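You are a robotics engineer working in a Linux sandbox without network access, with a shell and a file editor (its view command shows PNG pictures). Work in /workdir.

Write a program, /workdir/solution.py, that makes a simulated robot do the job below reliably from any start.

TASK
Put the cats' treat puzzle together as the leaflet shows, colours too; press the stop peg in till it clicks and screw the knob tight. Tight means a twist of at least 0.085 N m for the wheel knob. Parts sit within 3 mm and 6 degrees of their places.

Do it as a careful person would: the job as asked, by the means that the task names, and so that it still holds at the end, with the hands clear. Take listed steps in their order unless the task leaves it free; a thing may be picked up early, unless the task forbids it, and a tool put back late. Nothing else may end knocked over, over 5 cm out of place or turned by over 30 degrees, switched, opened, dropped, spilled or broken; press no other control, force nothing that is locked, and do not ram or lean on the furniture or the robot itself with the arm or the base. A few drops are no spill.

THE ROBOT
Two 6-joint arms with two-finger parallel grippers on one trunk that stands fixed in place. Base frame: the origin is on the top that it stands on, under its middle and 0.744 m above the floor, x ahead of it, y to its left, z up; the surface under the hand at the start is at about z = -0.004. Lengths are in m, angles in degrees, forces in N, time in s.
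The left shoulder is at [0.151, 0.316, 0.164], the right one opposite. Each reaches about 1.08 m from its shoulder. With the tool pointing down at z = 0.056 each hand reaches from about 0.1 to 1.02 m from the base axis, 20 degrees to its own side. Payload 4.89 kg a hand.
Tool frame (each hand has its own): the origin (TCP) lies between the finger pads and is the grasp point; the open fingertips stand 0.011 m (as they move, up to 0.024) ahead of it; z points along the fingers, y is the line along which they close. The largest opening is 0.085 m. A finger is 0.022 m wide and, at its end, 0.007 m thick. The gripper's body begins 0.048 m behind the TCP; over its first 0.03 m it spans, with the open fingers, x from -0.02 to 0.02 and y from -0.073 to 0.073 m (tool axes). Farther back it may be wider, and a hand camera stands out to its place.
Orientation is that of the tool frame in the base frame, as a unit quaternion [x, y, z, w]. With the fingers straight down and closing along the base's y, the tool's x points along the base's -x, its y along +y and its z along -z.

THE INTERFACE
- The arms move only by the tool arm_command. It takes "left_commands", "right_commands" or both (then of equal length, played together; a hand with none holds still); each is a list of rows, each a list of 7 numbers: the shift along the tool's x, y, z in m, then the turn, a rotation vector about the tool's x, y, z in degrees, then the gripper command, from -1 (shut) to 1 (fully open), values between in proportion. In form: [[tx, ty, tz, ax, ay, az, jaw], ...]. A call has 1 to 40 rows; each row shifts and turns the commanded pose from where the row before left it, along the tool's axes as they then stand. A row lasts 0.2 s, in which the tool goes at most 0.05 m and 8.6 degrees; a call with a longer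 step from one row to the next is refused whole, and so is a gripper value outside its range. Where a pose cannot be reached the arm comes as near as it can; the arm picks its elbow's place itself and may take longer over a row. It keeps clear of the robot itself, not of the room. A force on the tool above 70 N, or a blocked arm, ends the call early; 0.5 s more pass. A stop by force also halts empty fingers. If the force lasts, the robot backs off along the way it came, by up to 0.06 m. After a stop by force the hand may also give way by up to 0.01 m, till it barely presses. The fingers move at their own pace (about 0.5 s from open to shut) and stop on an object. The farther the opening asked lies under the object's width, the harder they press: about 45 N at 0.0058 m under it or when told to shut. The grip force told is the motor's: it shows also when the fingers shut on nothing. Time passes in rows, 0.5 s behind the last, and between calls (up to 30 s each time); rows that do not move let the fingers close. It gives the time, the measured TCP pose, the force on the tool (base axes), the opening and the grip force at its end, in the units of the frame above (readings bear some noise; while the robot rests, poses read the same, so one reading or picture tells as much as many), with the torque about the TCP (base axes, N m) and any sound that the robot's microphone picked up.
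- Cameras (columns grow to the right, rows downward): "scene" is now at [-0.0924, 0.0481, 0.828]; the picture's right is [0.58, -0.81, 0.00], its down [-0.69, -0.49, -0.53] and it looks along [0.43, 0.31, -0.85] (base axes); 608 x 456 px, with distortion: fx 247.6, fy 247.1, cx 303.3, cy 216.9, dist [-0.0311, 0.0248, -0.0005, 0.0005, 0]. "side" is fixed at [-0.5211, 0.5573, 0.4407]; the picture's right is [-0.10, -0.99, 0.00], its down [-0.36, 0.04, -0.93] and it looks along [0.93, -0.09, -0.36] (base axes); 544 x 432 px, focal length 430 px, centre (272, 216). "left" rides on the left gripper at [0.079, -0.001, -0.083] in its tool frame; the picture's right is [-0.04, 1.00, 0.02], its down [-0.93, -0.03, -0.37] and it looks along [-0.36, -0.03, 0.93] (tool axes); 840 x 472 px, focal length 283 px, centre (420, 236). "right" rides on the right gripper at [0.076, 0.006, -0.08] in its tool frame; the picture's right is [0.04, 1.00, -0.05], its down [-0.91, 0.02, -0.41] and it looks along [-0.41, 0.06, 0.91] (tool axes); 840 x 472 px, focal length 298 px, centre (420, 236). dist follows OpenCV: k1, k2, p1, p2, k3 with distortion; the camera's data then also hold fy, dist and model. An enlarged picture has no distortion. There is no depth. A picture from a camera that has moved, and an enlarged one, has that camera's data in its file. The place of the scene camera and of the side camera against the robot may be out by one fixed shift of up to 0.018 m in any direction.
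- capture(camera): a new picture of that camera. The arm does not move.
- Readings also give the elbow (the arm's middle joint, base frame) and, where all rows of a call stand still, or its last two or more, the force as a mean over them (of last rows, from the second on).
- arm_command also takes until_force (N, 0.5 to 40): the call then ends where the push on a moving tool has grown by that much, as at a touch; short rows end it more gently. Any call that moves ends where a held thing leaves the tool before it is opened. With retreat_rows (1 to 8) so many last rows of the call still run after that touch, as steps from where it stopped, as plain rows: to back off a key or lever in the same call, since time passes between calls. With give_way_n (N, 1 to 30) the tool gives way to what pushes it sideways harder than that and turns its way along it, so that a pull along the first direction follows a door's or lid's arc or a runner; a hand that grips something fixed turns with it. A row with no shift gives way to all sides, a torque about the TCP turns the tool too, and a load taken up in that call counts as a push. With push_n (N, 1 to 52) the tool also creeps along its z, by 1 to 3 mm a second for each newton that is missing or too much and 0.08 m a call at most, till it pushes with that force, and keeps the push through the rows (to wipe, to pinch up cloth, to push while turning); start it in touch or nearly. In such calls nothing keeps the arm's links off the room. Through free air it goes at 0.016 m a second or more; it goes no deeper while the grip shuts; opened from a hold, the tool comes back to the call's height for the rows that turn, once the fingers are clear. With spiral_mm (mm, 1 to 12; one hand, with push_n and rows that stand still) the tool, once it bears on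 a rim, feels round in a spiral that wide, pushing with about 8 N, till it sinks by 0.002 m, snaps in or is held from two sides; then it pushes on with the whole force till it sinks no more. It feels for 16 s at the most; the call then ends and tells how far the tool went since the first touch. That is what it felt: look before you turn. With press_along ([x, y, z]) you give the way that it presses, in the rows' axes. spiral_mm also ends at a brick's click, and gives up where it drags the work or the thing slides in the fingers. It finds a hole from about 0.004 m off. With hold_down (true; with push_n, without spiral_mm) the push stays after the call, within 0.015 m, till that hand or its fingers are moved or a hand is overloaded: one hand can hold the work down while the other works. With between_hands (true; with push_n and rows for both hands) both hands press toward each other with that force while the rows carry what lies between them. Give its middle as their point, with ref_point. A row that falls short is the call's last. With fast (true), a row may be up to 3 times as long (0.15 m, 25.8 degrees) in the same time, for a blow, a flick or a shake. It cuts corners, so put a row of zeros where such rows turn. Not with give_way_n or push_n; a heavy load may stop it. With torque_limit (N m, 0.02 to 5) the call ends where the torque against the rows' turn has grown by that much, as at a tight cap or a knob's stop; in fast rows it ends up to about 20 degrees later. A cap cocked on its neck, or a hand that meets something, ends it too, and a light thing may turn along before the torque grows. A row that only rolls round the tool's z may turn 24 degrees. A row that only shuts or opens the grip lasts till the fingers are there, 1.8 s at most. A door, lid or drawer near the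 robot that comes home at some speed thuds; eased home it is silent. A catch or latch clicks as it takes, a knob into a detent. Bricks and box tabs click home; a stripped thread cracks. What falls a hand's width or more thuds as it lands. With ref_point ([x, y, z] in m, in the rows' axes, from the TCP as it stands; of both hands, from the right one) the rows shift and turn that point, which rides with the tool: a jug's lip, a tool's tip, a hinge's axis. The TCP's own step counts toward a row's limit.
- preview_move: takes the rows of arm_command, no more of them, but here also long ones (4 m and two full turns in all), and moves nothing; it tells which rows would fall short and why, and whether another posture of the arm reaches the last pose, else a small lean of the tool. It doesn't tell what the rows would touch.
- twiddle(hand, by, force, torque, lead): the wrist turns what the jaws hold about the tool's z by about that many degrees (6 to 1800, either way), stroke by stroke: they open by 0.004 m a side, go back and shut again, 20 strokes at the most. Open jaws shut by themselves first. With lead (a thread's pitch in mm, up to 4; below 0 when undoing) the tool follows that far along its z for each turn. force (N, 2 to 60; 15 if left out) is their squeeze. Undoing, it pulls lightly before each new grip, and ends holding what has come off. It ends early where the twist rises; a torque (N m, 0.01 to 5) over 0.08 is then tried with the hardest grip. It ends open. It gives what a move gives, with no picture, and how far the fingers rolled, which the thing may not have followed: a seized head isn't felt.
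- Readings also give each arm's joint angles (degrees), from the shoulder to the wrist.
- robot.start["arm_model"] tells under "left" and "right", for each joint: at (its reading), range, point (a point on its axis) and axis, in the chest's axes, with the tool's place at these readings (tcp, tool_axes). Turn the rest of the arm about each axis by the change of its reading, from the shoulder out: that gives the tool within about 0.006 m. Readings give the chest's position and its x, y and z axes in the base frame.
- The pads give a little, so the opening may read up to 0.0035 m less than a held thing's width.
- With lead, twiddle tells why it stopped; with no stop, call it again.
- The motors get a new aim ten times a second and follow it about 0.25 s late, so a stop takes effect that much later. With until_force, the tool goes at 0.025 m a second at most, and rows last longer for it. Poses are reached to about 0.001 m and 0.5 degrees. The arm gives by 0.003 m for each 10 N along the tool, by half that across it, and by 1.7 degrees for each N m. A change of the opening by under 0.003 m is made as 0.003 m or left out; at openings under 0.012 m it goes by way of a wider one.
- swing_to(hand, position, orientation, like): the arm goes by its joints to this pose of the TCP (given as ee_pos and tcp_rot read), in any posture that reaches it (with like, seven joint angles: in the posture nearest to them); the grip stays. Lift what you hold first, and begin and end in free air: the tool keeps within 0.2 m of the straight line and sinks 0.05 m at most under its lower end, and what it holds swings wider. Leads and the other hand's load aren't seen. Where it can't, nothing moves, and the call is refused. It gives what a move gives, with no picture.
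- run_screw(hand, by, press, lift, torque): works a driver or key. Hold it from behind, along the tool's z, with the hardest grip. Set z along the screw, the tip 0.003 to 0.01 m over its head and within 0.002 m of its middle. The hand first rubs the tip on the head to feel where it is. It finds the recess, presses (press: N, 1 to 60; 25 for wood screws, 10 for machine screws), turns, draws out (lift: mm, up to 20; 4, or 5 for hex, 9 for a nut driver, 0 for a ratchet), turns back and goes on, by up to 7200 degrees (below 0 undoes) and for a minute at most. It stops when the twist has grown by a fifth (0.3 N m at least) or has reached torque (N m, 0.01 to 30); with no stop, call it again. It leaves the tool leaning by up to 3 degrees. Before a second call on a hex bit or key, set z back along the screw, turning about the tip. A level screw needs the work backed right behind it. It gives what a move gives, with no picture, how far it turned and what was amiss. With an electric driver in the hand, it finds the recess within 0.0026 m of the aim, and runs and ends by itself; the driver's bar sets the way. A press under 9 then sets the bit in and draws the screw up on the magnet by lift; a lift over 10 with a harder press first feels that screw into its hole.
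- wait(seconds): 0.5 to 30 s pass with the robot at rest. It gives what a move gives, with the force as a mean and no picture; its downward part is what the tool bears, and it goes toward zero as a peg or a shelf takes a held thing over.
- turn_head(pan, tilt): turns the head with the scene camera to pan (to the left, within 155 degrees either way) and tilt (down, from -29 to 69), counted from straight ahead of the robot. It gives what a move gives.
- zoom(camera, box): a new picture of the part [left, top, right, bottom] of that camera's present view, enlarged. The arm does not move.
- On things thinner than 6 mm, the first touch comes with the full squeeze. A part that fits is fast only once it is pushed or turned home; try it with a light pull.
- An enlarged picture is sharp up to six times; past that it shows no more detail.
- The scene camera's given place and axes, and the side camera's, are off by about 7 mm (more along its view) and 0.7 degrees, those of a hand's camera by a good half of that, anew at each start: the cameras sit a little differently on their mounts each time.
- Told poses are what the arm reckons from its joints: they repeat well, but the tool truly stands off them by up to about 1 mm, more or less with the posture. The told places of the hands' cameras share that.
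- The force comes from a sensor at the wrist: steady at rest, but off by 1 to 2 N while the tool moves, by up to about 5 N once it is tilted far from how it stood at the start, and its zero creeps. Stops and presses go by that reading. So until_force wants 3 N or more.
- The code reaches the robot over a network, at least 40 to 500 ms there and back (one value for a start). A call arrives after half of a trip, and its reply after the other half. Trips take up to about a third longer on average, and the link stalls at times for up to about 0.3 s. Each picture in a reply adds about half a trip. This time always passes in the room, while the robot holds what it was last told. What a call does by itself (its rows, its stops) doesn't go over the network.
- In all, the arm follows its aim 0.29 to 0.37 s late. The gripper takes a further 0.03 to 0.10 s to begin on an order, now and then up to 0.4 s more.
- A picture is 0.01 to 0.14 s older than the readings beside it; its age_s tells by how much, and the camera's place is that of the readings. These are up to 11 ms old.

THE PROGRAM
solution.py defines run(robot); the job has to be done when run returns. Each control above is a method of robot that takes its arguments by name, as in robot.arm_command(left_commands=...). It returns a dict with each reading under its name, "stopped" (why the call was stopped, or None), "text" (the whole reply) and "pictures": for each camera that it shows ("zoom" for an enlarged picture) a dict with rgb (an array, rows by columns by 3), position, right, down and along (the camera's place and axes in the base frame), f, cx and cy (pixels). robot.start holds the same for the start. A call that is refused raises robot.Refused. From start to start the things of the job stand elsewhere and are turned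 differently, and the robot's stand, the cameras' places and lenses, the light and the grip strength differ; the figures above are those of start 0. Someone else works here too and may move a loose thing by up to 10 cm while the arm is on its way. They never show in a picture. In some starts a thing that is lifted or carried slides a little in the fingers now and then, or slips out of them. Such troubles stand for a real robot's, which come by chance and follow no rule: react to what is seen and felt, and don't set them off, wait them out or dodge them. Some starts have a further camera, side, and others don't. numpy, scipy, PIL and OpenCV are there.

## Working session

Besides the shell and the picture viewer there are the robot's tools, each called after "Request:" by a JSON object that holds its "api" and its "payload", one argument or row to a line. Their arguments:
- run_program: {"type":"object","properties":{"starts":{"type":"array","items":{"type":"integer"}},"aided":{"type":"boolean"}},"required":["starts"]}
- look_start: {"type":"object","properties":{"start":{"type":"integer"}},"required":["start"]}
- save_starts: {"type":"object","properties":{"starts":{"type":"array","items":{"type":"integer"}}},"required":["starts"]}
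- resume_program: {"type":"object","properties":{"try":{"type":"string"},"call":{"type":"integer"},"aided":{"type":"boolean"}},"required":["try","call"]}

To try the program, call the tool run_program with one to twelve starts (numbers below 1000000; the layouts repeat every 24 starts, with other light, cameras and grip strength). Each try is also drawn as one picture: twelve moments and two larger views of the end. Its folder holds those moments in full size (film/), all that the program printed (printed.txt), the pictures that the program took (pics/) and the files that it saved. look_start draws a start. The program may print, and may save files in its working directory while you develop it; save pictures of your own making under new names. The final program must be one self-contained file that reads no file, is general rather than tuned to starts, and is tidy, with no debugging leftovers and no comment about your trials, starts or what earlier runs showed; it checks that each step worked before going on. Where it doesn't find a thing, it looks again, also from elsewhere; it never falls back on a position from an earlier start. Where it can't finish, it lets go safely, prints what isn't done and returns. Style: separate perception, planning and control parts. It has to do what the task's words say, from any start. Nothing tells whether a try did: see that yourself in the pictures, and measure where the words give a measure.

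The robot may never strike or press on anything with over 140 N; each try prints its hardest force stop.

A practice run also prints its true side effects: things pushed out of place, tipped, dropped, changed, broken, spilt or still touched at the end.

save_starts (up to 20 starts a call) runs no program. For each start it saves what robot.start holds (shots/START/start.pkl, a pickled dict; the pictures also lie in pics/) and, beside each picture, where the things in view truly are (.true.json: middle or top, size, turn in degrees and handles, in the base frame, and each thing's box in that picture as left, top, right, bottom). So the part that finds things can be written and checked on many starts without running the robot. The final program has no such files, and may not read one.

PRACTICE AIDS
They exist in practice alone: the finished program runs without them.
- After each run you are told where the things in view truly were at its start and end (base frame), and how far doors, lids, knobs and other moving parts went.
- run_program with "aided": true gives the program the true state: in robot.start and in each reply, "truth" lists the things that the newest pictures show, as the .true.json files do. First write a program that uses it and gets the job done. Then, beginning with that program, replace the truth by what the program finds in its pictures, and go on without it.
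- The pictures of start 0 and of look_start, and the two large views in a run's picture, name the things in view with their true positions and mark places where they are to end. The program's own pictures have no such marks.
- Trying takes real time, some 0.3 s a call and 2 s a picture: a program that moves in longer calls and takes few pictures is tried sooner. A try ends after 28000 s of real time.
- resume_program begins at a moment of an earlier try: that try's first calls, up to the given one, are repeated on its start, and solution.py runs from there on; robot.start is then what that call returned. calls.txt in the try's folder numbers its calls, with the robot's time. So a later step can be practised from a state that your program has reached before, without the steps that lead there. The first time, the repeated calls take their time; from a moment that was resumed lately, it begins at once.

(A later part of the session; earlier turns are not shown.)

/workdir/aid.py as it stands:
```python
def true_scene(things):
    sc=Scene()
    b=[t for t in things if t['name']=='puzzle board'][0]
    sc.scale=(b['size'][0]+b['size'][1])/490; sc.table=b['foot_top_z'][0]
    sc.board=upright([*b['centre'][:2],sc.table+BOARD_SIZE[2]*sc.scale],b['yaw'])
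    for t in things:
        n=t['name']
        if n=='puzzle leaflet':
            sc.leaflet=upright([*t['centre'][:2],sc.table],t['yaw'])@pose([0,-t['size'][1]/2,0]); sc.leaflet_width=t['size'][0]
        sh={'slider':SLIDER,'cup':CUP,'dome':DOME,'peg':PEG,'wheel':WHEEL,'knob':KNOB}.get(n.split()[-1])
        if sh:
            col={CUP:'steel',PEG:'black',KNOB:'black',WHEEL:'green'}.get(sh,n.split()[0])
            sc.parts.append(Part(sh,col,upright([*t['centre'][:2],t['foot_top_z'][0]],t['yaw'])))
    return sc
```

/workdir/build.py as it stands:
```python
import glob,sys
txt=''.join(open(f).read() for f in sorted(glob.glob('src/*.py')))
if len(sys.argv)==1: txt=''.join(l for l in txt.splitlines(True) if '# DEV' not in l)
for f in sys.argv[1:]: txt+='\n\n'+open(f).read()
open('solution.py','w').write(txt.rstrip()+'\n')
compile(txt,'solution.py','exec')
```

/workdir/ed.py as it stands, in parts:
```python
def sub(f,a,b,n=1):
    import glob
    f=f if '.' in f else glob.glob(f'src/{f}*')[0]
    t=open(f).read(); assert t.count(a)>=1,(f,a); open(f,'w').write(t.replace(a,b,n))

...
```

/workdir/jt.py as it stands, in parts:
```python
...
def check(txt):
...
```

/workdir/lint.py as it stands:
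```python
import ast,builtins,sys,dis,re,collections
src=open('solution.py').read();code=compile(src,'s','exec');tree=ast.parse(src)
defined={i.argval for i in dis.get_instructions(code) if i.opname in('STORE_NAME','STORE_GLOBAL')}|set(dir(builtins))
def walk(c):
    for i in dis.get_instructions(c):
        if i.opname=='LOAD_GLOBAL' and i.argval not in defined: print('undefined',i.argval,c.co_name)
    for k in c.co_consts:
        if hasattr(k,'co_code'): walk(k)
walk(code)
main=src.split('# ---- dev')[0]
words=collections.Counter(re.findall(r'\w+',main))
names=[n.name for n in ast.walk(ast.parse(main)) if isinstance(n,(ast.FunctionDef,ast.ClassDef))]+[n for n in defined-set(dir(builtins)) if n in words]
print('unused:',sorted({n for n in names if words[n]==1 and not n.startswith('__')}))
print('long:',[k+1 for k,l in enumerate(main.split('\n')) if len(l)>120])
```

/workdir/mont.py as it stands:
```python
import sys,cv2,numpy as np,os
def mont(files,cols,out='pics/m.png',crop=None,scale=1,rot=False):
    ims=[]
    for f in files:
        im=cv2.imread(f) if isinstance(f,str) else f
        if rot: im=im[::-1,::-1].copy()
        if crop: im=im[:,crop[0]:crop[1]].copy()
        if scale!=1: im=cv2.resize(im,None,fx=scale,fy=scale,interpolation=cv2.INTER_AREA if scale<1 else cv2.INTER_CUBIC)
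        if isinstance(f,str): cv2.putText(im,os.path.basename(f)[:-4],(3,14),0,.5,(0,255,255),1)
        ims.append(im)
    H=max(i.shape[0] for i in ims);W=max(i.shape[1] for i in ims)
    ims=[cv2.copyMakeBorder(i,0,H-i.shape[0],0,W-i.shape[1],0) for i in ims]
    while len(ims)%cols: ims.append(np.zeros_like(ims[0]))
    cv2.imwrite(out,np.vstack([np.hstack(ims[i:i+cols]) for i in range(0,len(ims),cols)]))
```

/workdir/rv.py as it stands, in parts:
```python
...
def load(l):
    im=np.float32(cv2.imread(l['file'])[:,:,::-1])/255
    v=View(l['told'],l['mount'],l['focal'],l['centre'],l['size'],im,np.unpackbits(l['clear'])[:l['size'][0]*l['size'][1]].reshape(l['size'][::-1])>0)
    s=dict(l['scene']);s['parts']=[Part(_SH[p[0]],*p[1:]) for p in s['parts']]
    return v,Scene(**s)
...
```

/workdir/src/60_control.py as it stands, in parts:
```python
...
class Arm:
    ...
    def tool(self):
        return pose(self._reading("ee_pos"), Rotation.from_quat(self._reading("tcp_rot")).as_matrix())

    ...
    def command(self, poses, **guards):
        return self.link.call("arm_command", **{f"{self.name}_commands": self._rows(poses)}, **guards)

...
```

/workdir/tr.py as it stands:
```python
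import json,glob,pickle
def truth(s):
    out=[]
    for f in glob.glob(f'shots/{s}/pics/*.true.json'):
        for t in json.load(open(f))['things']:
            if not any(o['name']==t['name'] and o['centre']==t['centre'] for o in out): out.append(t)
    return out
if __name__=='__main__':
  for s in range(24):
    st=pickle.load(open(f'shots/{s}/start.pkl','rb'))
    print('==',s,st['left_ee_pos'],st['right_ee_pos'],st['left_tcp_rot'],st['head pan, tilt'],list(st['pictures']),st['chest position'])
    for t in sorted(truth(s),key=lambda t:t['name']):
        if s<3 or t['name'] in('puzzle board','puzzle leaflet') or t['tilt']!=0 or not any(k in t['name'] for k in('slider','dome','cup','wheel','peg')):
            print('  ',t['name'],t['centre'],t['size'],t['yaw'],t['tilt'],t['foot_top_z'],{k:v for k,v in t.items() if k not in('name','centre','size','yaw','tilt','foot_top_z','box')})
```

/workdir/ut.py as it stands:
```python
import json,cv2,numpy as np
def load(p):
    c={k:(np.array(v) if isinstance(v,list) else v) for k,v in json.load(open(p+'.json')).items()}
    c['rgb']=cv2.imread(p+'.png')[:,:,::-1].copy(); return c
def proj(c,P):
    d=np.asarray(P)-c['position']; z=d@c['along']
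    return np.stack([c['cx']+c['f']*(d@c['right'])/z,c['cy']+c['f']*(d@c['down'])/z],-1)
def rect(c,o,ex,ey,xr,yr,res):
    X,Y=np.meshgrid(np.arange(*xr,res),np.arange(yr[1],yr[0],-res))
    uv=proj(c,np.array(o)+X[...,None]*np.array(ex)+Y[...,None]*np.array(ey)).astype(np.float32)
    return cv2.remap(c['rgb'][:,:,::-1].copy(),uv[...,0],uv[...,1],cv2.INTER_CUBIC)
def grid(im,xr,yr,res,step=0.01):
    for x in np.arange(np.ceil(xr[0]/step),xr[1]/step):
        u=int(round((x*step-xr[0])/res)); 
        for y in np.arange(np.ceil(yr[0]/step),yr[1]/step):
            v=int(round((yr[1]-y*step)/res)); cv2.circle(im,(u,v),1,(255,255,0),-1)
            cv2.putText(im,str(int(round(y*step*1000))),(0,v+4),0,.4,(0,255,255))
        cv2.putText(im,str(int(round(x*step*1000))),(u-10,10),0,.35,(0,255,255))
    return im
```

```bash
cd /workdir && grep -n "def truth" -A 14 dev.py; python3 - <<'E'
import json,glob
for s in (117,121,1,97,25,49,73):
    for f in glob.glob(f'/workdir/shots/{s}/pics/000_scene.true.json'):
        T=json.load(open(f))
        T=T if isinstance(T,list) else T.get('things',T)
        for t in T:
            if t['name'] in('puzzle board','stop peg','treat cup'): print(s,{k:v for k,v in t.items() if k!='box'})
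E
grep -n "def press_peg" -A 40 solution.py; grep -n "def clicked" -A 6 solution.py
```

```text
117 {'name': 'puzzle board', 'centre': [0.293, 0.145, 0.017], 'size': [0.286, 0.181, 0.051], 'yaw': -98.0, 'tilt': 0, 'foot_top_z': [-0.008, 0.043]}
117 {'name': 'treat cup', 'centre': [0.148, 0.188, 0.006], 'size': [0.044, 0.044, 0.029], 'yaw': -109.0, 'tilt': 0, 'foot_top_z': [-0.008, 0.02]}
117 {'name': 'treat cup', 'centre': [0.337, 0.324, 0.006], 'size': [0.044, 0.044, 0.029], 'yaw': -111.0, 'tilt': 0, 'foot_top_z': [-0.008, 0.02]}
117 {'name': 'treat cup', 'centre': [0.181, 0.425, 0.006], 'size': [0.044, 0.044, 0.029], 'yaw': -62.0, 'tilt': 0, 'foot_top_z': [-0.008, 0.02]}
117 {'name': 'stop peg', 'centre': [0.235, -0.259, 0.006], 'size': [0.019, 0.019, 0.029], 'yaw': -124.0, 'tilt': 0, 'foot_top_z': [-0.008, 0.02]}
121 {'name': 'puzzle board', 'centre': [0.458, 0.379, 0.023], 'size': [0.315, 0.199, 0.056], 'yaw': -132.0, 'tilt': 0, 'foot_top_z': [-0.005, 0.051]}
121 {'name': 'treat cup', 'centre': [0.682, 0.596, 0.011], 'size': [0.048, 0.048, 0.031], 'yaw': -87.0, 'tilt': 0, 'foot_top_z': [-0.005, 0.026]}
121 {'name': 'treat cup', 'centre': [0.111, 0.202, 0.011], 'size': [0.048, 0.048, 0.031], 'yaw': -177.0, 'tilt': 0, 'foot_top_z': [-0.005, 0.026]}
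121 {'name': 'treat cup', 'centre': [0.542, 0.714, 0.011], 'size': [0.048, 0.048, 0.031], 'yaw': -94.0, 'tilt': 0, 'foot_top_z': [-0.005, 0.026]}
121 {'name': 'stop peg', 'centre': [0.184, 0.136, 0.011], 'size': [0.021, 0.021, 0.031], 'yaw': -119.0, 'tilt': 0, 'foot_top_z': [-0.005, 0.026]}
1 {'name': 'puzzle board', 'centre': [0.458, 0.379, 0.023], 'size': [0.315, 0.199, 0.056], 'yaw': -132.0, 'tilt': 0, 'foot_top_z': [-0.005, 0.051]}
1 {'name': 'treat cup', 'centre': [0.682, 0.596, 0.011], 'size': [0.048, 0.048, 0.031], 'yaw': -87.0, 'tilt': 0, 'foot_top_z': [-0.005, 0.026]}
1 {'name': 'treat cup', 'centre': [0.111, 0.202, 0.011], 'size': [0.048, 0.048, 0.031], 'yaw': -177.0, 'tilt': 0, 'foot_top_z': [-0.005, 0.026]}
1 {'name': 'treat cup', 'centre': [0.542, 0.714, 0.011], 'size': [0.048, 0.048, 0.031], 'yaw': -94.0, 'tilt': 0, 'foot_top_z': [-0.005, 0.026]}
1 {'name': 'stop peg', 'centre': [0.184, 0.136, 0.011], 'size': [0.021, 0.021, 0.031], 'yaw': -119.0, 'tilt': 0, 'foot_top_z': [-0.005, 0.026]}
2161:    def clicked(self):
2162-        """Whether a click has been heard since the last part was brought to the board."""
2163-        return self.rig.link.clicks > self.clicks_before
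2164-
2165-    def tool_for(self, frame):
2166-        return frame @ upright(0 * Z, self.hold.grip.yaw) @ inverse(self.hold.in_tool)
2167-
```

View /workdir/runs/050_start121/film.png

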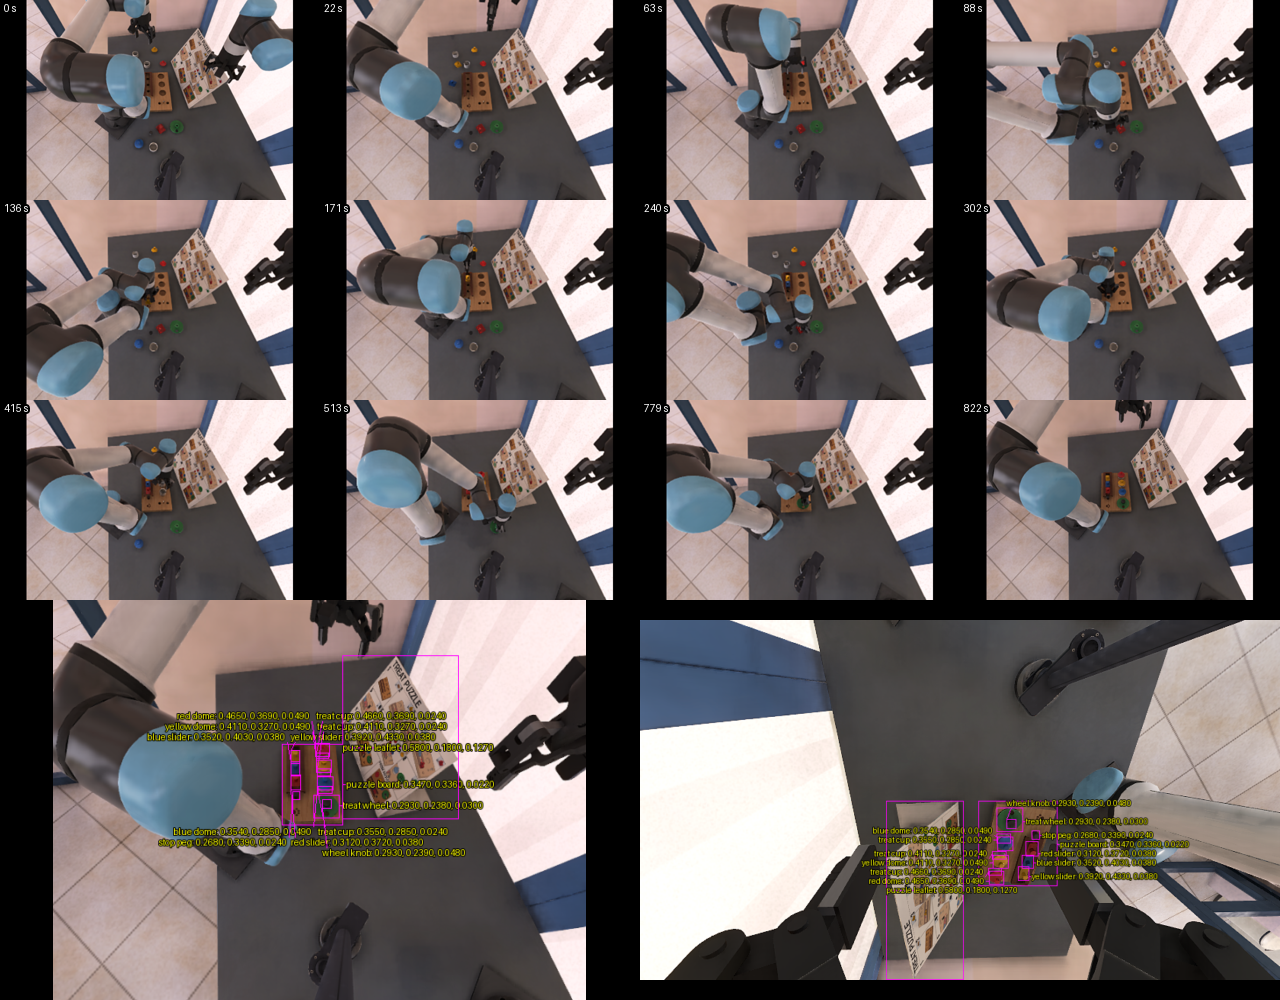

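```bash
cd /workdir && python3 - <<'E'
import jt
from jt import *
for size in (0.294,0.296,0.298,0.300,0.302):
    jt.truth=lambda k:[dict(name='puzzle board',size=[size])]
    print(size,end=' ')
    check('''121 ybr 347 336 22 -143;392 433 38 38;411 327 24;411 327 49;352 403 38 37;355 285 24;354 285 49;312 372 38 37;466 369 24;465 369 49;293 238 30 -143;268 339 24;293 239 48''')
E
grep -n "click" solution.py; sed -n 2255,2345p solution.py; grep -c . runs/050_start117/calls.txt; ls runs/050_start117/pics | head -80 | tr '\n' ' '; cat x_log.py src/x_log.py 2>/dev/null | head -70
```

```text
0.294 121 slider 2.9 z-0.1 1° !!! | peg 2.0 z-0.2 | cup 2.2 z-0.2 | dome 1.7 z-0.9 | wheel 2.3 z-0.1 0° !!! | knob 1.6 z+0.3 ybr/ryb
0.296 121 slider 2.0 z-0.2 1° | peg 1.3 z-0.2 | cup 1.2 z-0.2 | dome 1.2 z-1.1 | wheel 1.9 z-0.1 0° | knob 1.1 z+0.1 ybr/ryb
0.298 121 slider 1.3 z-0.3 1° | peg 0.6 z-0.2 | cup 0.8 z-0.2 | dome 0.8 z-1.3 | wheel 1.4 z-0.2 0° | knob 0.5 z-0.1 ybr/ryb
0.3 121 slider 1.1 z-0.4 1° | peg 0.2 z-0.2 | cup 0.5 z-0.2 | dome 1.5 z-1.4 | wheel 0.9 z-0.2 0° | knob 0.1 z-0.2 ybr/ryb
0.302 121 slider 1.5 z-0.6 1° | peg 0.6 z-0.3 | cup 1.5 z-0.3 | dome 2.4 z-1.6 !!! | wheel 0.5 z-0.3 0° | knob 0.7 z-0.4 ybr/ryb
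1577:        self.clicks = 0
1585:        self.clicks += bool(re.search(r"heard:.*(snap|click)", reply["text"]))
2158:        self.clicks_before = 0
2161:    def clicked(self):
2162:        """Whether a click has been heard since the last part was brought to the board."""
2163:        return self.rig.link.clicks > self.clicks_before
2179:    def push_to_click(self, home):
2180:        """Pushes down harder and harder until there is a click, or the tool has slid nearly to home without one."""
2184:            if self.clicked or arm.tool[2, 3] < home[2, 3] + 0.0005:
2210:        goal, self.clicks_before = self.tool_for(step.landing(scene)), self.rig.link.clicks
2217:            self.push_to_click(self.tool_for(step.seat(scene)))
2274:        """Presses on top of the peg if it has not clicked yet, and feels whether it is all the way in."""
2275:        home, arm = self.touch_top(step, 0.0 if self.clicked else max(PEG_PUSHES)), self.arm
2276:        if not self.clicked:
2277:            self.push_to_click(home)
2282:        if proud > (0.003 if self.clicked else 0.0015):
2283:            self.clicks_before = self.rig.link.clicks
2284:            raise Setback("the stop peg does not click home")
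        arm.settle(part.frame @ grip.tool)
        arm.set_jaws(grip.width + PLAY[1])
        self.let_go()
        if blocked:
            raise Setback(f"the {part.name} sticks in the track")

    def touch_top(self, step, push=0.0):
        """Sets the shut fingertips on a part, so that they could push on it; gives the tool's pose once it is home."""
        top = step.top(self.scene)
        grip = self.come_to(step.part, [top, shifted(top, -Z * push * ARM_GIVE)], presses, 0.0)
        arm, home, self.close_in = self.arm, step.top(self.scene) @ grip.tool, True
        arm.set_jaws(0.0)
        arm.follow(straight(arm.tool, shifted(home, Z * 0.022), 0.015))
        arm.settle(shifted(home, Z * 0.012))
        if not arm.feel(shifted(home, -Z * 0.004), 3.0):
            self.lose(step.part, "is not at its place")
        return home

    def press_home(self, step):
        """Presses on top of the peg if it has not clicked yet, and feels whether it is all the way in."""
        home, arm = self.touch_top(step, 0.0 if self.clicked else max(PEG_PUSHES)), self.arm
        if not self.clicked:
            self.push_to_click(home)
            arm.follow([shifted(arm.tool, Z * 0.004)])
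            arm.feel(shifted(home, -Z * 0.004), 3.0)
        proud = arm.tool[2, 3] - home[2, 3]
        self.let_go()
        if proud > (0.003 if self.clicked else 0.0015):
            self.clicks_before = self.rig.link.clicks
            raise Setback("the stop peg does not click home")
        step.note(self.scene, step.seat(self.scene))

    def turn_knob(self, knob, degrees, squeeze):
        """Turns the knob stroke by stroke, as far as it goes with a squeeze."""
        sunk = self.arm.twiddle(degrees, squeeze, THREAD_PITCH) / 360 * THREAD_PITCH * MM
        lowest = self.scene.on_board(STUD, AXLE_HEIGHT)[2, 3]
        knob.frame = shifted(knob.frame, -Z * min(sunk, knob.position[2] - lowest))

    def tighten(self, knob, squeeze):
        """Runs the knob on down, then twists it slowly with a hard grip; tells whether it is tight."""
        arm, wrist, width = self.arm, self.arm.angles[5], KNOB.grip_width * self.scene.scale
        self.turn_knob(knob, 900, squeeze)
        if abs(arm.angles[5]) > TWIST_WRIST:
            arm.unwind(np.sign(arm.angles[5]) * TWIST_WRIST)
        tight = arm.twist(width - 0.008, TWIST, KNOB_TORQUE)
        arm.set_jaws(width + PLAY[1])
        if not tight:
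            arm.unwind(wrist)
        return tight

    def reach_knob(self, knob):
        grip = self.come_to(knob, [knob.frame], twists, PLAY[1])
        if not self.observer.inspect(self.arm, knob, 0.004):
            self.lose(knob, "is not on its stud")
        self.reach(knob.frame @ grip.tool)

    def screw_tight(self, step):
        """Turns the knob down its thread until it is tight, and feels whether it is all the way down."""
        self.reach_knob(step.part)
        tight = any(self.tighten(step.part, squeeze) for squeeze in KNOB_SQUEEZES)
        self.let_go()
        if not tight:
            raise Setback("the knob does not get tight")
        home = self.touch_top(step)
        proud = self.arm.tool[2, 3] - home[2, 3]
        self.let_go()
        if proud > 0.003:
            step.note(self.scene, shifted(step.seat(self.scene), Z * proud))
            self.reach_knob(step.part)
            self.turn_knob(step.part, -540, 60)
            raise Setback("the knob binds on its thread")
        step.note(self.scene, step.seat(self.scene))


# ======================================================================================
# The job
# ======================================================================================

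ATTEMPTS = 8
MISHAPS = (Setback, ValueError, IndexError, RuntimeError, cv2.error)    # also those of a picture that defies fitting


class Job:
    """Works through the leaflet's steps, checking each one."""

    def __init__(self, robot):
        self.rig = Rig(robot)
        self.observer = Observer(self.rig)
        self.fitter = Fitter(self.rig, self.observer)
        self.scene, self.steps = self.rig.scene, []

476
000_left.json 000_left.png 000_right.json 000_right.png 000_scene.json 000_scene.png 000_side.json 000_side.png 001_left.json 001_left.png 002_right.json 002_right.png 013_left.json 013_left.png 016_left.json 016_left.png 020_left.json 020_left.png 024_left.json 024_left.png 028_left.json 028_left.png 031_left.json 031_left.png 035_left.json 035_left.png 038_left.json 038_left.png 042_left.json 042_left.png 045_left.json 045_left.png 049_zoom.json 049_zoom.png 053_zoom.json 053_zoom.png 056_left.json 056_left.png 057_zoom.json 057_zoom.png 059_zoom.json 059_zoom.png 060_zoom.json 060_zoom.png 061_zoom.json 061_zoom.png 062_zoom.json 062_zoom.png 063_zoom.json 063_zoom.png 064_zoom.json 064_zoom.png 065_zoom.json 065_zoom.png 066_zoom.json 066_zoom.png 067_zoom.json 067_zoom.png 068_zoom.json 068_zoom.png 070_zoom.json 070_zoom.png 071_zoom.json 071_zoom.png 072_zoom.json 072_zoom.png 076_left.json 076_left.png 077_zoom.json 077_zoom.png 081_left.json 081_left.png 082_zoom.json 082_zoom.png 083_zoom.json 083_zoom.png 084_zoom.json 084_zoom.png 087_left.json 087_left.png # ---- dev logging
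import pickle as _pk, time as _time, traceback as _tb
np.set_printoptions(precision=2, suppress=True, linewidth=200)
_LOG = open('log.txt', 'w'); _S = {'n': 0, 'pic': 0, 'job': None, 'looks': [], 'truth': None, 'tr': []}
def _log(*a):
    j = _S['job']
    print('[%d|%.0fs|cpu%.0f]' % (_S['n'], j.rig.link.readings['time_s'] if j else 0, _time.process_time()), *a, file=_LOG, flush=True)
def _tru(p, T=None):
    sc = _S['job'].scene; T = T or _S['truth']
    if not T: return 'sc %.2f' % p.score
    c = [t for t in T if t['name'].endswith(p.shape.name.split()[-1]) and (p.colour in t['name'] or p.shape not in (SLIDER, DOME))]
    if not c: return 'not in truth sc %.2f' % p.score
    t = min(c, key=lambda t: np.linalg.norm(t['centre'] - p.middle(sc.scale)))
    return 'err %s yaw %.1f tilt %s/%.1f sc %.2f' % ((p.middle(sc.scale) - t['centre']) / MM, wrap(yaw_of(p.frame) - t['yaw'], p.shape.period) if p.shape.period else 0, t.get('tilt'), lean_of(p.frame), p.score)
_call = Link.call
def _c(self, name, **kw):
    _S['n'] += 1
    r = _call(self, name, **kw)
    if r.get('truth') is not None and name in ('capture', 'zoom'):
        _S['truth'] = r['truth']
    extra = [l[:150] for l in r['text'].split('\n') if l.startswith(('heard', 'stopped', 'fingers'))]
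    if name == 'preview_move' and 'fall short' in r['text']: extra = [r['text'][:200].replace('\n', ' ')]
    if extra or 'push_n' in kw:
        h = 'right' if 'right_commands' in kw or kw.get('hand') == 'right' else 'left'
        _log('     ', name, {k: v for k, v in kw.items() if 'comm' not in k and k != 'press_along'}, r.get(h + '_ee_pos'), 'F', r.get(h + '_force'), 'tq %.2f' % r[h + '_ft_torque'][2] if 'torque' in str(kw.keys()) else '', 'open', r.get(h + '_opening'), [e.replace('the force on the tool changed by as much as was asked', 'FORCE')[:110].split('; the comm')[0] for e in extra])
    return r
Link.call = _c
def _snap():
    j = _S['job']
    if not j: return None
    sc = j.scene
    return dict(table=sc.table, scale=sc.scale, board=sc.board, leaflet=sc.leaflet, leaflet_width=sc.leaflet_width, edges=sc.edges,
                parts=[(p.shape.name, p.colour, p.frame.copy(), p.score, p.fitted, p.sunk) for p in sc.parts])
_look = HandCamera.look
def _l(self, at=None):
    v = _look(self, at)
    rd = self.arm.link.readings
    _S['looks'].append(dict(n=_S['n'], by=[f.name for f in _tb.extract_stack()[-7:-1] if not f.name.startswith('_')], told=v.told, mount=self.mount.copy(), focal=v.focal, centre=v.centre, size=v.size,
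        clear=np.packbits(v.clear), scene=_snap(), tool=self.arm.tool, opening=self.arm.opening, truth=rd.get('truth'), arm=self.arm.name))
    return v
HandCamera.look = _l
def _wrap(cls, name, after=None):
    f = getattr(cls, name)
    def _g(self, *a, **k):
        d = ' '.join(x.name for x in a if isinstance(x, (Part, Step, Arm)))
        if after is None: _log('>', name, d)
        r = f(self, *a, **k)
        if after: _log('  ', name, d, after(self, r, *a))
        return r
    setattr(cls, name, _g)
for _n in 'take insert set_aside slide_home press_home screw_tight touch_top'.split(): _wrap(Fitter, _n)
for _n in 'get_bearings search'.split(): _wrap(Observer, _n)
_wrap(Job, 'complete')
_wrap(Job, 'disturbed', lambda s, r: [x.name for x in r])
def _bt(self):
    b = [t for t in _S['truth'] or [] if t['name'] == 'puzzle board']
    return 'err %s %.1f' % ((self.scene.board[:2, 3] - b[0]['centre'][:2]) / MM, wrap(yaw_of(self.scene.board) - b[0]['yaw'])) + ' z %.1f' % ((self.scene.table - b[0]['foot_top_z'][0]) / MM) if b else ''
_wrap(Observer, 'calibrate', lambda s, r, *a: '%s scale %.4f %s' % (r, s.scene.scale / MM, _bt(s)))
_wrap(Observer, 'read_leaflet', lambda s, r: r)
_wrap(Observer, 'track_board', lambda s, r, *a: '%s %s' % (r, _bt(s)))
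_wrap(Observer, 'inspect', lambda s, r, arm, p, *a: '%s %s' % (r, _tru(identify.last)))
_wrap(Observer, 'scan', lambda s, r, arm, *a: '%s missing %s' % (arm.tool[:3, 3], [c + ' ' + k.name for k, c in s.missing()]))
_wrap(Fitter, 'check_hold', lambda s, r: '%s grip %s %s open %.1f' % (r, s.arm._reading('grip_force'), _tru(s.hold.part), (s.arm.opening - s.hold.grip.width) / MM))
_wrap(Fitter, 'lower', lambda s, r, *a: 'short %.1f' % (r / MM))
_wrap(Fitter, 'approach', lambda s, r, *a: 'None' if r is None else '%s tilt %.0f' % (s.arm.name, 180 - lean_of(s.arm.tool)))
_wrap(Job, 'check_seat', lambda s, r, st: 'off %s %.1f' % ((inverse(st.seat(s.scene)) @ st.part.frame)[:3, 3] / MM, yaw_of(inverse(st.seat(s.scene)) @ st.part.frame)))
_idf = identify
def identify(view, guesses, scale, radius):
    r = _idf(view, guesses, scale, radius)
    if _tb.extract_stack()[-2].name == 'examine' and (not r or r.score < 0.8 or r.toppled): _log('      identify', bool(r), identify.last.name, identify.last.position, _tru(identify.last))
```

```bash
cd /workdir && cp solution.py /tmp/final_b.py && python3 build.py x_log.py && md5sum solution.py
```

```text
90196dea67e52b306436d87a3d95a1e8  solution.py
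```

Request:
{"api": "run_program", "payload": {
  "starts": [117],
  "aided": true
}}

```text
start 117: the program ran to its end; ended at 784 s after 507 calls; force stops 0; side effects: none; picture: runs/052_start117/film.png
truly, at the start (base frame, m): puzzle board middle [0.293, 0.145, 0.017], turned -98.0 degrees; red slider middle [0.361, 0.491, 0.008], turned -85.0 degrees; treat cup middle [0.148, 0.188, 0.006], turned -109.0 degrees; red dome middle [0.114, -0.181, 0.009], turned -99.0 degrees; yellow slider middle [0.17, -0.226, 0.008], turned -97.0 degrees; treat cup middle [0.337, 0.324, 0.006], turned -111.0 degrees; yellow dome middle [0.412, 0.355, 0.009], turned -125.0 degrees; blue slider middle [0.183, -0.093, 0.008], turned -105.0 degrees; treat cup middle [0.181, 0.425, 0.006], turned -62.0 degrees; blue dome middle [0.385, 0.583, 0.009], turned -112.0 degrees; treat wheel middle [0.292, -0.136, 0.0], turned -106.0 degrees; stop peg middle [0.235, -0.259, 0.006], turned -124.0 degrees; wheel knob middle [0.255, -0.398, 0.0], turned -71.0 degrees; puzzle leaflet middle [0.576, 0.076, 0.116], turned -81.0 degrees
truly, at the end (base frame, m): puzzle board middle [0.293, 0.146, 0.017], turned -98.0 degrees; red slider middle [0.258, 0.242, 0.033], turned -95.0 degrees; treat cup middle [0.35, 0.249, 0.02], turned -58.0 degrees; red dome middle [0.341, 0.183, 0.044], turned -61.0 degrees; yellow slider middle [0.251, 0.195, 0.033], turned -95.0 degrees; treat cup middle [0.332, 0.116, 0.02], turned -179.0 degrees; yellow dome middle [0.332, 0.116, 0.044], turned 137.0 degrees; blue slider middle [0.244, 0.145, 0.033], turned -98.0 degrees; treat cup middle [0.341, 0.182, 0.02], turned 168.0 degrees; blue dome middle [0.351, 0.248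, 0.044], turned -164.0 degrees; treat wheel middle [0.322, 0.043, 0.025], turned -98.0 degrees; stop peg middle [0.237, 0.094, 0.021], turned -154.0 degrees; wheel knob middle [0.322, 0.043, 0.043], turned -12.0 degrees
blue dome: the blue dome slid in the fingers
The puzzle is together.
```

```bash
cd /workdir && python3 build.py && md5sum solution.py; d=$(ls -d runs/*_start117 | tail -1); echo $d; grep -n -A 22 "> insert.*peg" $d/log.txt | cut -c1-230; python3 judge.py ${d:5:3}
```

```text
403b1492967683b8a5e557bae192722c  solution.py
runs/052_start117
94:[212|280s|cpu22] > insert black stop peg
95-[215|284s|cpu22]    track_board left black stop peg True err [ 0.27 -0.2 ] 0.2 z 0.0
96-[216|284s|cpu22]       in hand: expected err [0.43 0.21 0.12] yaw 0.0 tilt 0/0.2 sc 1.00 | fit err [0.45 0.1  0.39] yaw 0.0 tilt 0/0.2 sc 1.00 True
97-[216|284s|cpu22]    check_hold  True grip 96.6 err [0.45 0.1  0.39] yaw 0.0 tilt 0/0.2 sc 1.00 open -0.6
98-[219|286s|cpu22]    track_board left black stop peg True err [0.02 0.31] 0.2 z 0.0
99-[220|286s|cpu22]       in hand: expected err [ 0.56 -0.42  0.09] yaw 0.0 tilt 0/0.4 sc 1.00 | fit err [0.41 0.06 0.1 ] yaw 0.0 tilt 0/0.4 sc 1.00 True
100-[220|286s|cpu22]    check_hold  True grip 96.9 err [0.41 0.06 0.1 ] yaw 0.0 tilt 0/0.4 sc 1.00 open -0.6
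101-[222|290s|cpu22]       arm_command {'until_force': 4} [0.2381, 0.0928, 0.056] F [0.0, -0.6, 0.6]  open 0.0185 ['stopped in row 10 (left hand): FORCE']
102-[225|295s|cpu22]    lower  short 0.8
103-[226|298s|cpu22]       arm_command {'push_n': 20} [0.2378, 0.0928, 0.0493] F [-1.8, 0.4, 16.4]  open 0.0185 ['heard: snap']
104-[229|302s|cpu22] > press_home black stop peg
105-[229|302s|cpu22] > touch_top black stop peg
106-[231|305s|cpu22]    approach black stop peg left tilt 0
107-[232|305s|cpu22]    track_board left True err [0.17 0.11] 0.2 z 0.0
108-[237|314s|cpu22]       arm_command {'until_force': 3.0} [0.2376, 0.0929, 0.0592] F [-0.2, 0.0, 0.9]  open 0.0 ['stopped in row 14 (left hand): FORCE']
109-[239|316s|cpu22]    track_board left True err [0.46 0.21] 0.3 z 0.0
110-[240|316s|cpu23]    inspect left black stop peg True err [ 0.13 -0.29 -1.28] yaw 0.0 tilt 0/0.0 sc 0.90
111-[240|316s|cpu23]    check_seat black stop peg off [ 0.32 -0.05 -0.05] 0.0
112-[240|316s|cpu23] > complete steel cup
113-[240|316s|cpu23] > search 
114-[240|316s|cpu23] > take steel cup
115-[243|319s|cpu23]    approach steel cup left tilt 15
116-[244|319s|cpu23]    inspect left steel cup True err [ 0.56 -0.02  0.77] yaw 0.0 tilt 0/0.0 sc 0.93
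start117 slider 1.3 z+0.3 3° | peg 0.4 z+1.9 !!! | cup 0.5 z+0.9 | dome 0.9 z-0.1 | wheel 0.5 z+0.1 0° | knob 0.5 z+1.0 ryb/bry
```

```bash
cd /workdir && grep -n "def ease" -A 12 solution.py; grep -n "def let_go" -A 18 solution.py; grep -n "^PEG_PUSHES\|^ARM_GIVE" solution.py; cat build.py; sed -n 222,240p runs/052_start117/calls.txt
cat > solution.py <<'E'
import numpy as np
def run(robot):
    def show(tag, r):
        print(tag, r['left_ee_pos'], r['left_force'], r['left_opening'], [l[:80] for l in r['text'].split('\n') if l.startswith(('heard', 'stopped'))])
    def peg():
        r = robot.capture(camera='left')
        print([(t['centre'], t['foot_top_z'], t['tilt']) for t in r['truth'] if t['name'] in ('stop peg', 'puzzle board')])
    show('start', robot.start); peg()
    for n in (5, 15, 30, 45):
        show('push %d' % n, robot.arm_command(left_commands=[[0, 0, 0, 0, 0, 0, -1]] * 8, push_n=n))
        show('back', robot.arm_command(left_commands=[[0, 0, -0.003 - n * 0.0003, 0, 0, 0, -1], [0, 0, 0, 0, 0, 0, -1]]))
        peg()
        show('feel', robot.arm_command(left_commands=[[0, 0, 0, 0, 0, 0, -1]] * 12, push_n=4))
E
```

```text
1666:    def ease(self):
1667-        """Takes back as much of a downward push as the arm has given under it."""
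1668-        if self.force[2] > 3:
1669-            self.command(straight(self.tool, shifted(self.tool, Z * self.force[2] * ARM_GIVE), 0.003))
1670-
1671-    def set_jaws(self, opening):
1672-        self.asked_opening = opening
1673-        self.command([self.tool] * 2)
1674-
1675-    def twiddle(self, degrees, squeeze, pitch):
1676-        """Rolls a thing along its thread until the twist is as much as the squeeze bears; gives the angle rolled."""
1677-        reply = self.link.call("twiddle", hand=self.name, by=degrees, force=squeeze, torque=0.008 * squeeze,
1678-                               lead=float(np.sign(degrees) * pitch))
2048:    def let_go(self):
2049-        """Opens the jaws if they grip, and draws the hand back to its stand-off."""
2050-        self.hold, self.close_in = None, True
2051-        if self.arm.squeezing and self.arm.opening > 0.002:
2052-            self.arm.set_jaws(self.arm.opening + PLAY[1])
2053-        self.arm.follow(straight(self.arm.tool, self.arm.tool @ STAND_OFF, 0.015))
2054-        self.close_in = False
2055-
2056-    def take(self, part, grips, landing=None):
2057-        """Takes a part with one of grips(space); tells whether a hand can get to one."""
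2058-        planned = part.frame
2059-        grip = self.approach(part, [planned], grips, PLAY[0], landing)
2060-        if grip is None:
2061-            return False
2062-        arm = self.arm
2063-        for radius, move in ((0.012, self.reach), (0.004, arm.settle)):
2064-            if not self.observer.inspect(arm, part, radius) and self.observer.could_see(arm, part):
2065-                self.lose(part, "is not where it was")
2066-            if np.greater(gap(part.frame, planned), (0.005, 6)).any():
1569:ARM_GIVE = 0.0003    # m for each N along the tool
1988:PEG_PUSHES = (20, 35, 45, 52)                 # N
import glob,sys
txt=''.join(open(f).read() for f in sorted(glob.glob('src/*.py')))
if len(sys.argv)==1: txt=''.join(l for l in txt.splitlines(True) if '# DEV' not in l)
for f in sys.argv[1:]: txt+='\n\n'+open(f).read()
open('solution.py','w').write(txt.rstrip()+'\n')
compile(txt,'solution.py','exec')
222 290.5 s arm_command
223 292.3 s arm_command
224 293.9 s arm_command
225 295.1 s arm_command
226 297.5 s arm_command
227 298.8 s arm_command
228 300.2 s arm_command
229 302.0 s arm_command
230 302.2 s preview_move
231 305.0 s arm_command
232 305.2 s capture
233 306.6 s arm_command
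234 308.2 s arm_command
235 309.6 s arm_command
236 310.6 s arm_command
237 314.1 s arm_command
238 315.9 s arm_command
239 316.0 s capture
240 316.4 s zoom
```

Request:
{"api": "resume_program", "payload": {
  "try": "052_start117",
  "call": 237,
  "aided": true
}}

```text
start 117: the program ran to its end; ended at 343 s after 17 calls; force stops 0; side effects: tp stop is still touched; picture: runs/053_start117/film.png
truly, at the start (base frame, m): puzzle board middle [0.293, 0.145, 0.017], turned -98.0 degrees; red slider middle [0.361, 0.491, 0.008], turned -85.0 degrees; treat cup middle [0.148, 0.188, 0.006], turned -109.0 degrees; red dome middle [0.114, -0.181, 0.009], turned -99.0 degrees; yellow slider middle [0.17, -0.226, 0.008], turned -97.0 degrees; treat cup middle [0.337, 0.324, 0.006], turned -111.0 degrees; yellow dome middle [0.412, 0.355, 0.009], turned -125.0 degrees; blue slider middle [0.183, -0.093, 0.008], turned -105.0 degrees; treat cup middle [0.181, 0.425, 0.006], turned -62.0 degrees; blue dome middle [0.385, 0.583, 0.009], turned -112.0 degrees; treat wheel middle [0.292, -0.136, 0.0], turned -106.0 degrees; stop peg middle [0.235, -0.259, 0.006], turned -124.0 degrees; wheel knob middle [0.255, -0.398, 0.0], turned -71.0 degrees; puzzle leaflet middle [0.576, 0.076, 0.116], turned -81.0 degrees
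truly, at the end (base frame, m): puzzle board middle [0.293, 0.145, 0.017], turned -98.0 degrees; red slider middle [0.258, 0.242, 0.033], turned -95.0 degrees; treat cup middle [0.148, 0.188, 0.006], turned -109.0 degrees; red dome middle [0.114, -0.181, 0.009], turned -99.0 degrees; yellow slider middle [0.252, 0.194, 0.033], turned -95.0 degrees; treat cup middle [0.337, 0.324, 0.006], turned -111.0 degrees; yellow dome middle [0.412, 0.355, 0.009], turned -125.0 degrees; blue slider middle [0.244, 0.144, 0.033], turned -98.0 degrees; treat cup middle [0.181, 0.425, 0.006], turned -62.0 degrees; blue dome middle [0.385, 0.583, 0.009], turned -112.0 degrees; treat wheel middle [0.292, -0.136, 0.0], turned -106.0 degrees; stop peg middle [0.238, 0.093, 0.02], turned -154.0 degrees; wheel knob middle [0.255, -0.398, 0.0], turned -71.0 degrees; puzzle leaflet middle [0.576, 0.076, 0.116], turned -81.0 degrees
start [0.2375, 0.0931, 0.059] [-0.2, 0.0, 0.9] 0.0 ['stopped in row 14 (left hand): the force on the tool changed by as much as was a']
[([0.293, 0.145, 0.017], [-0.008, 0.043], 0), ([0.238, 0.093, 0.021], [0.006, 0.035], 0)]
push 5 [0.2375, 0.0931, 0.0589] [-1.1, 1.1, 6.2] 0.0 []
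back [0.2375, 0.0929, 0.0617] [-0.3, 0.2, 0.2] 0.0 []
[([0.293, 0.145, 0.017], [-0.008, 0.043], 0), ([0.238, 0.093, 0.021], [0.006, 0.035], 0)]
feel [0.2374, 0.093, 0.0591] [-0.4, 0.4, 3.4] 0.0 []
push 15 [0.2376, 0.0924, 0.0584] [-3.1, 2.4, 15.8] 0.0 []
back [0.2373, 0.0924, 0.0609] [-0.1, 0.0, -0.1] 0.0 []
[([0.293, 0.145, 0.017], [-0.008, 0.043], 0), ([0.238, 0.093, 0.02], [0.005, 0.035], 1)]
feel [0.2374, 0.0925, 0.0584] [-1.2, 0.7, 5.8] 0.0 []
push 30 [0.2374, 0.0927, 0.0579] [-6.9, 6.5, 31.9] 0.0 []
back [0.2373, 0.093, 0.0593] [-0.2, 0.1, -0.2] 0.0 []
[([0.293, 0.145, 0.017], [-0.008, 0.043], 0), ([0.238, 0.093, 0.02], [0.005, 0.034], 1)]
feel [0.2375, 0.093, 0.0582] [-0.9, 0.5, 3.1] 0.0 []
push 45 [0.2376, 0.0929, 0.0577] [-9.3, 8.5, 44.4] 0.0 []
back [0.2372, 0.0929, 0.0589] [-0.1, 0.0, 0.4] 0.0 []
[([0.293, 0.145, 0.017], [-0.008, 0.043], 0), ([0.238, 0.093, 0.02], [0.005, 0.034], 0)]
feel [0.2375, 0.0928, 0.0581] [-1.2, 1.4, 6.0] 0.0 []
```

```bash
cd /workdir && python3 build.py && md5sum solution.py
```

```text
403b1492967683b8a5e557bae192722c  solution.py
```

```bash
cd /workdir && f=$(grep -l "def push_to_click" src/*.py); echo $f; grep -n "push_n" solution.py; sed -n 1640,1670p solution.py; sed -n 2168,2187p solution.py; cat ed.py
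```

```text
src/67_fitter.py
2183:            arm.command([arm.tool] * 8, push_n=push, press_along=(-arm.tool[2, :3]).tolist())

    def follow(self, poses):
        """Goes along poses through free air."""
        for first in range(0, len(poses), 36):
            stretch = poses[first:first + 36]
            reply = self.command(straight(self.tool, stretch[0], 0.048, 8.4) + stretch[1:])
            distance, angle = gap(self.tool, stretch[-1])
            if reply["stopped"] or distance > 0.008 or angle > 3:
                raise Setback(f"the {self.name} arm stopped short: {reply['stopped']}")

    def settle(self, goal):
        """Goes straight and slowly to a pose close by, and corrects what is left over."""
        for _ in range(3):
            if self.command(straight(self.tool, goal, 0.005, 2.0), until_force=8)["stopped"]:
                raise Setback(f"the {self.name} hand was stopped: {self.link.readings['stopped']}")
            distance, angle = gap(self.tool, goal)
            if distance < 0.0008 and angle < 0.6:
                return
        if distance > 0.002 or angle > 1.5:
            raise Setback(f"the {self.name} hand does not get to its place")

    def feel(self, goal, force, step=0.001):
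        """Creeps toward a pose until it meets a force; tells whether it met one."""
        step = max(step, gap(self.tool, goal)[0] / 39)
        return bool(self.command(straight(self.tool, goal, step, 2.0), until_force=force)["stopped"])

    def ease(self):
        """Takes back as much of a downward push as the arm has given under it."""
        if self.force[2] > 3:
            self.command(straight(self.tool, shifted(self.tool, Z * self.force[2] * ARM_GIVE), 0.003))

    def lower(self, goal, forces):
        """Lets the held part down to a tool pose, stopping at each of the forces; tells how far it stays above."""
        arm = self.arm
        for force in forces:
            arm.feel(shifted(goal, -Z * MM), force)
            if arm.tool[2, 3] < goal[2, 3] + 0.0015 or arm.force[2] > 35:
                break
        short = arm.tool[2, 3] - goal[2, 3]
        arm.ease()
        return short

    def push_to_click(self, home):
        """Pushes down harder and harder until there is a click, or the tool has slid nearly to home without one."""
        arm = self.arm
        for push in PEG_PUSHES:
            arm.command([arm.tool] * 8, push_n=push, press_along=(-arm.tool[2, :3]).tolist())
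            if self.clicked or arm.tool[2, 3] < home[2, 3] + 0.0005:
                break
        arm.ease()

def sub(f,a,b,n=1):
    import glob
    f=f if '.' in f else glob.glob(f'src/{f}*')[0]
    t=open(f).read(); assert t.count(a)>=1,(f,a); open(f,'w').write(t.replace(a,b,n))

def between(f,a,b,new):
    import glob
    f=glob.glob(f'src/{f}*')[0];t=open(f).read();i=t.index(a);j=t.index(b,i) if b else len(t)
    open(f,'w').write(t[:i]+new+t[j:])
```

```bash
cd /workdir && python3 - <<'E'
from ed import *
import glob
f=[f for f in glob.glob('src/*.py') if 'def ease' in open(f).read()][0]
sub(f,'''    def ease(self):
''','''    def bear_down(self, force):
        self.command([self.tool] * 8, push_n=force, press_along=(-self.tool[2, :3]).tolist())

    def ease(self):
''')
sub('67','''            arm.command([arm.tool] * 8, push_n=push, press_along=(-arm.tool[2, :3]).tolist())
''','''            arm.bear_down(push)
            if self.clicked:
                arm.bear_down(push)    # the catch takes just short of the bottom
''')
E
python3 build.py && python3 lint.py && diff solution.py /tmp/final_b.py; python3 build.py x_log.py
```

```text
unused: ['run']
long: []
1666,1668d1665
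<     def bear_down(self, force):
<         self.command([self.tool] * 8, push_n=force, press_along=(-self.tool[2, :3]).tolist())
< 
2186,2188c2183
<             arm.bear_down(push)
<             if self.clicked:
<                 arm.bear_down(push)    # the catch takes just short of the bottom
---
>             arm.command([arm.tool] * 8, push_n=push, press_along=(-arm.tool[2, :3]).tolist())
```

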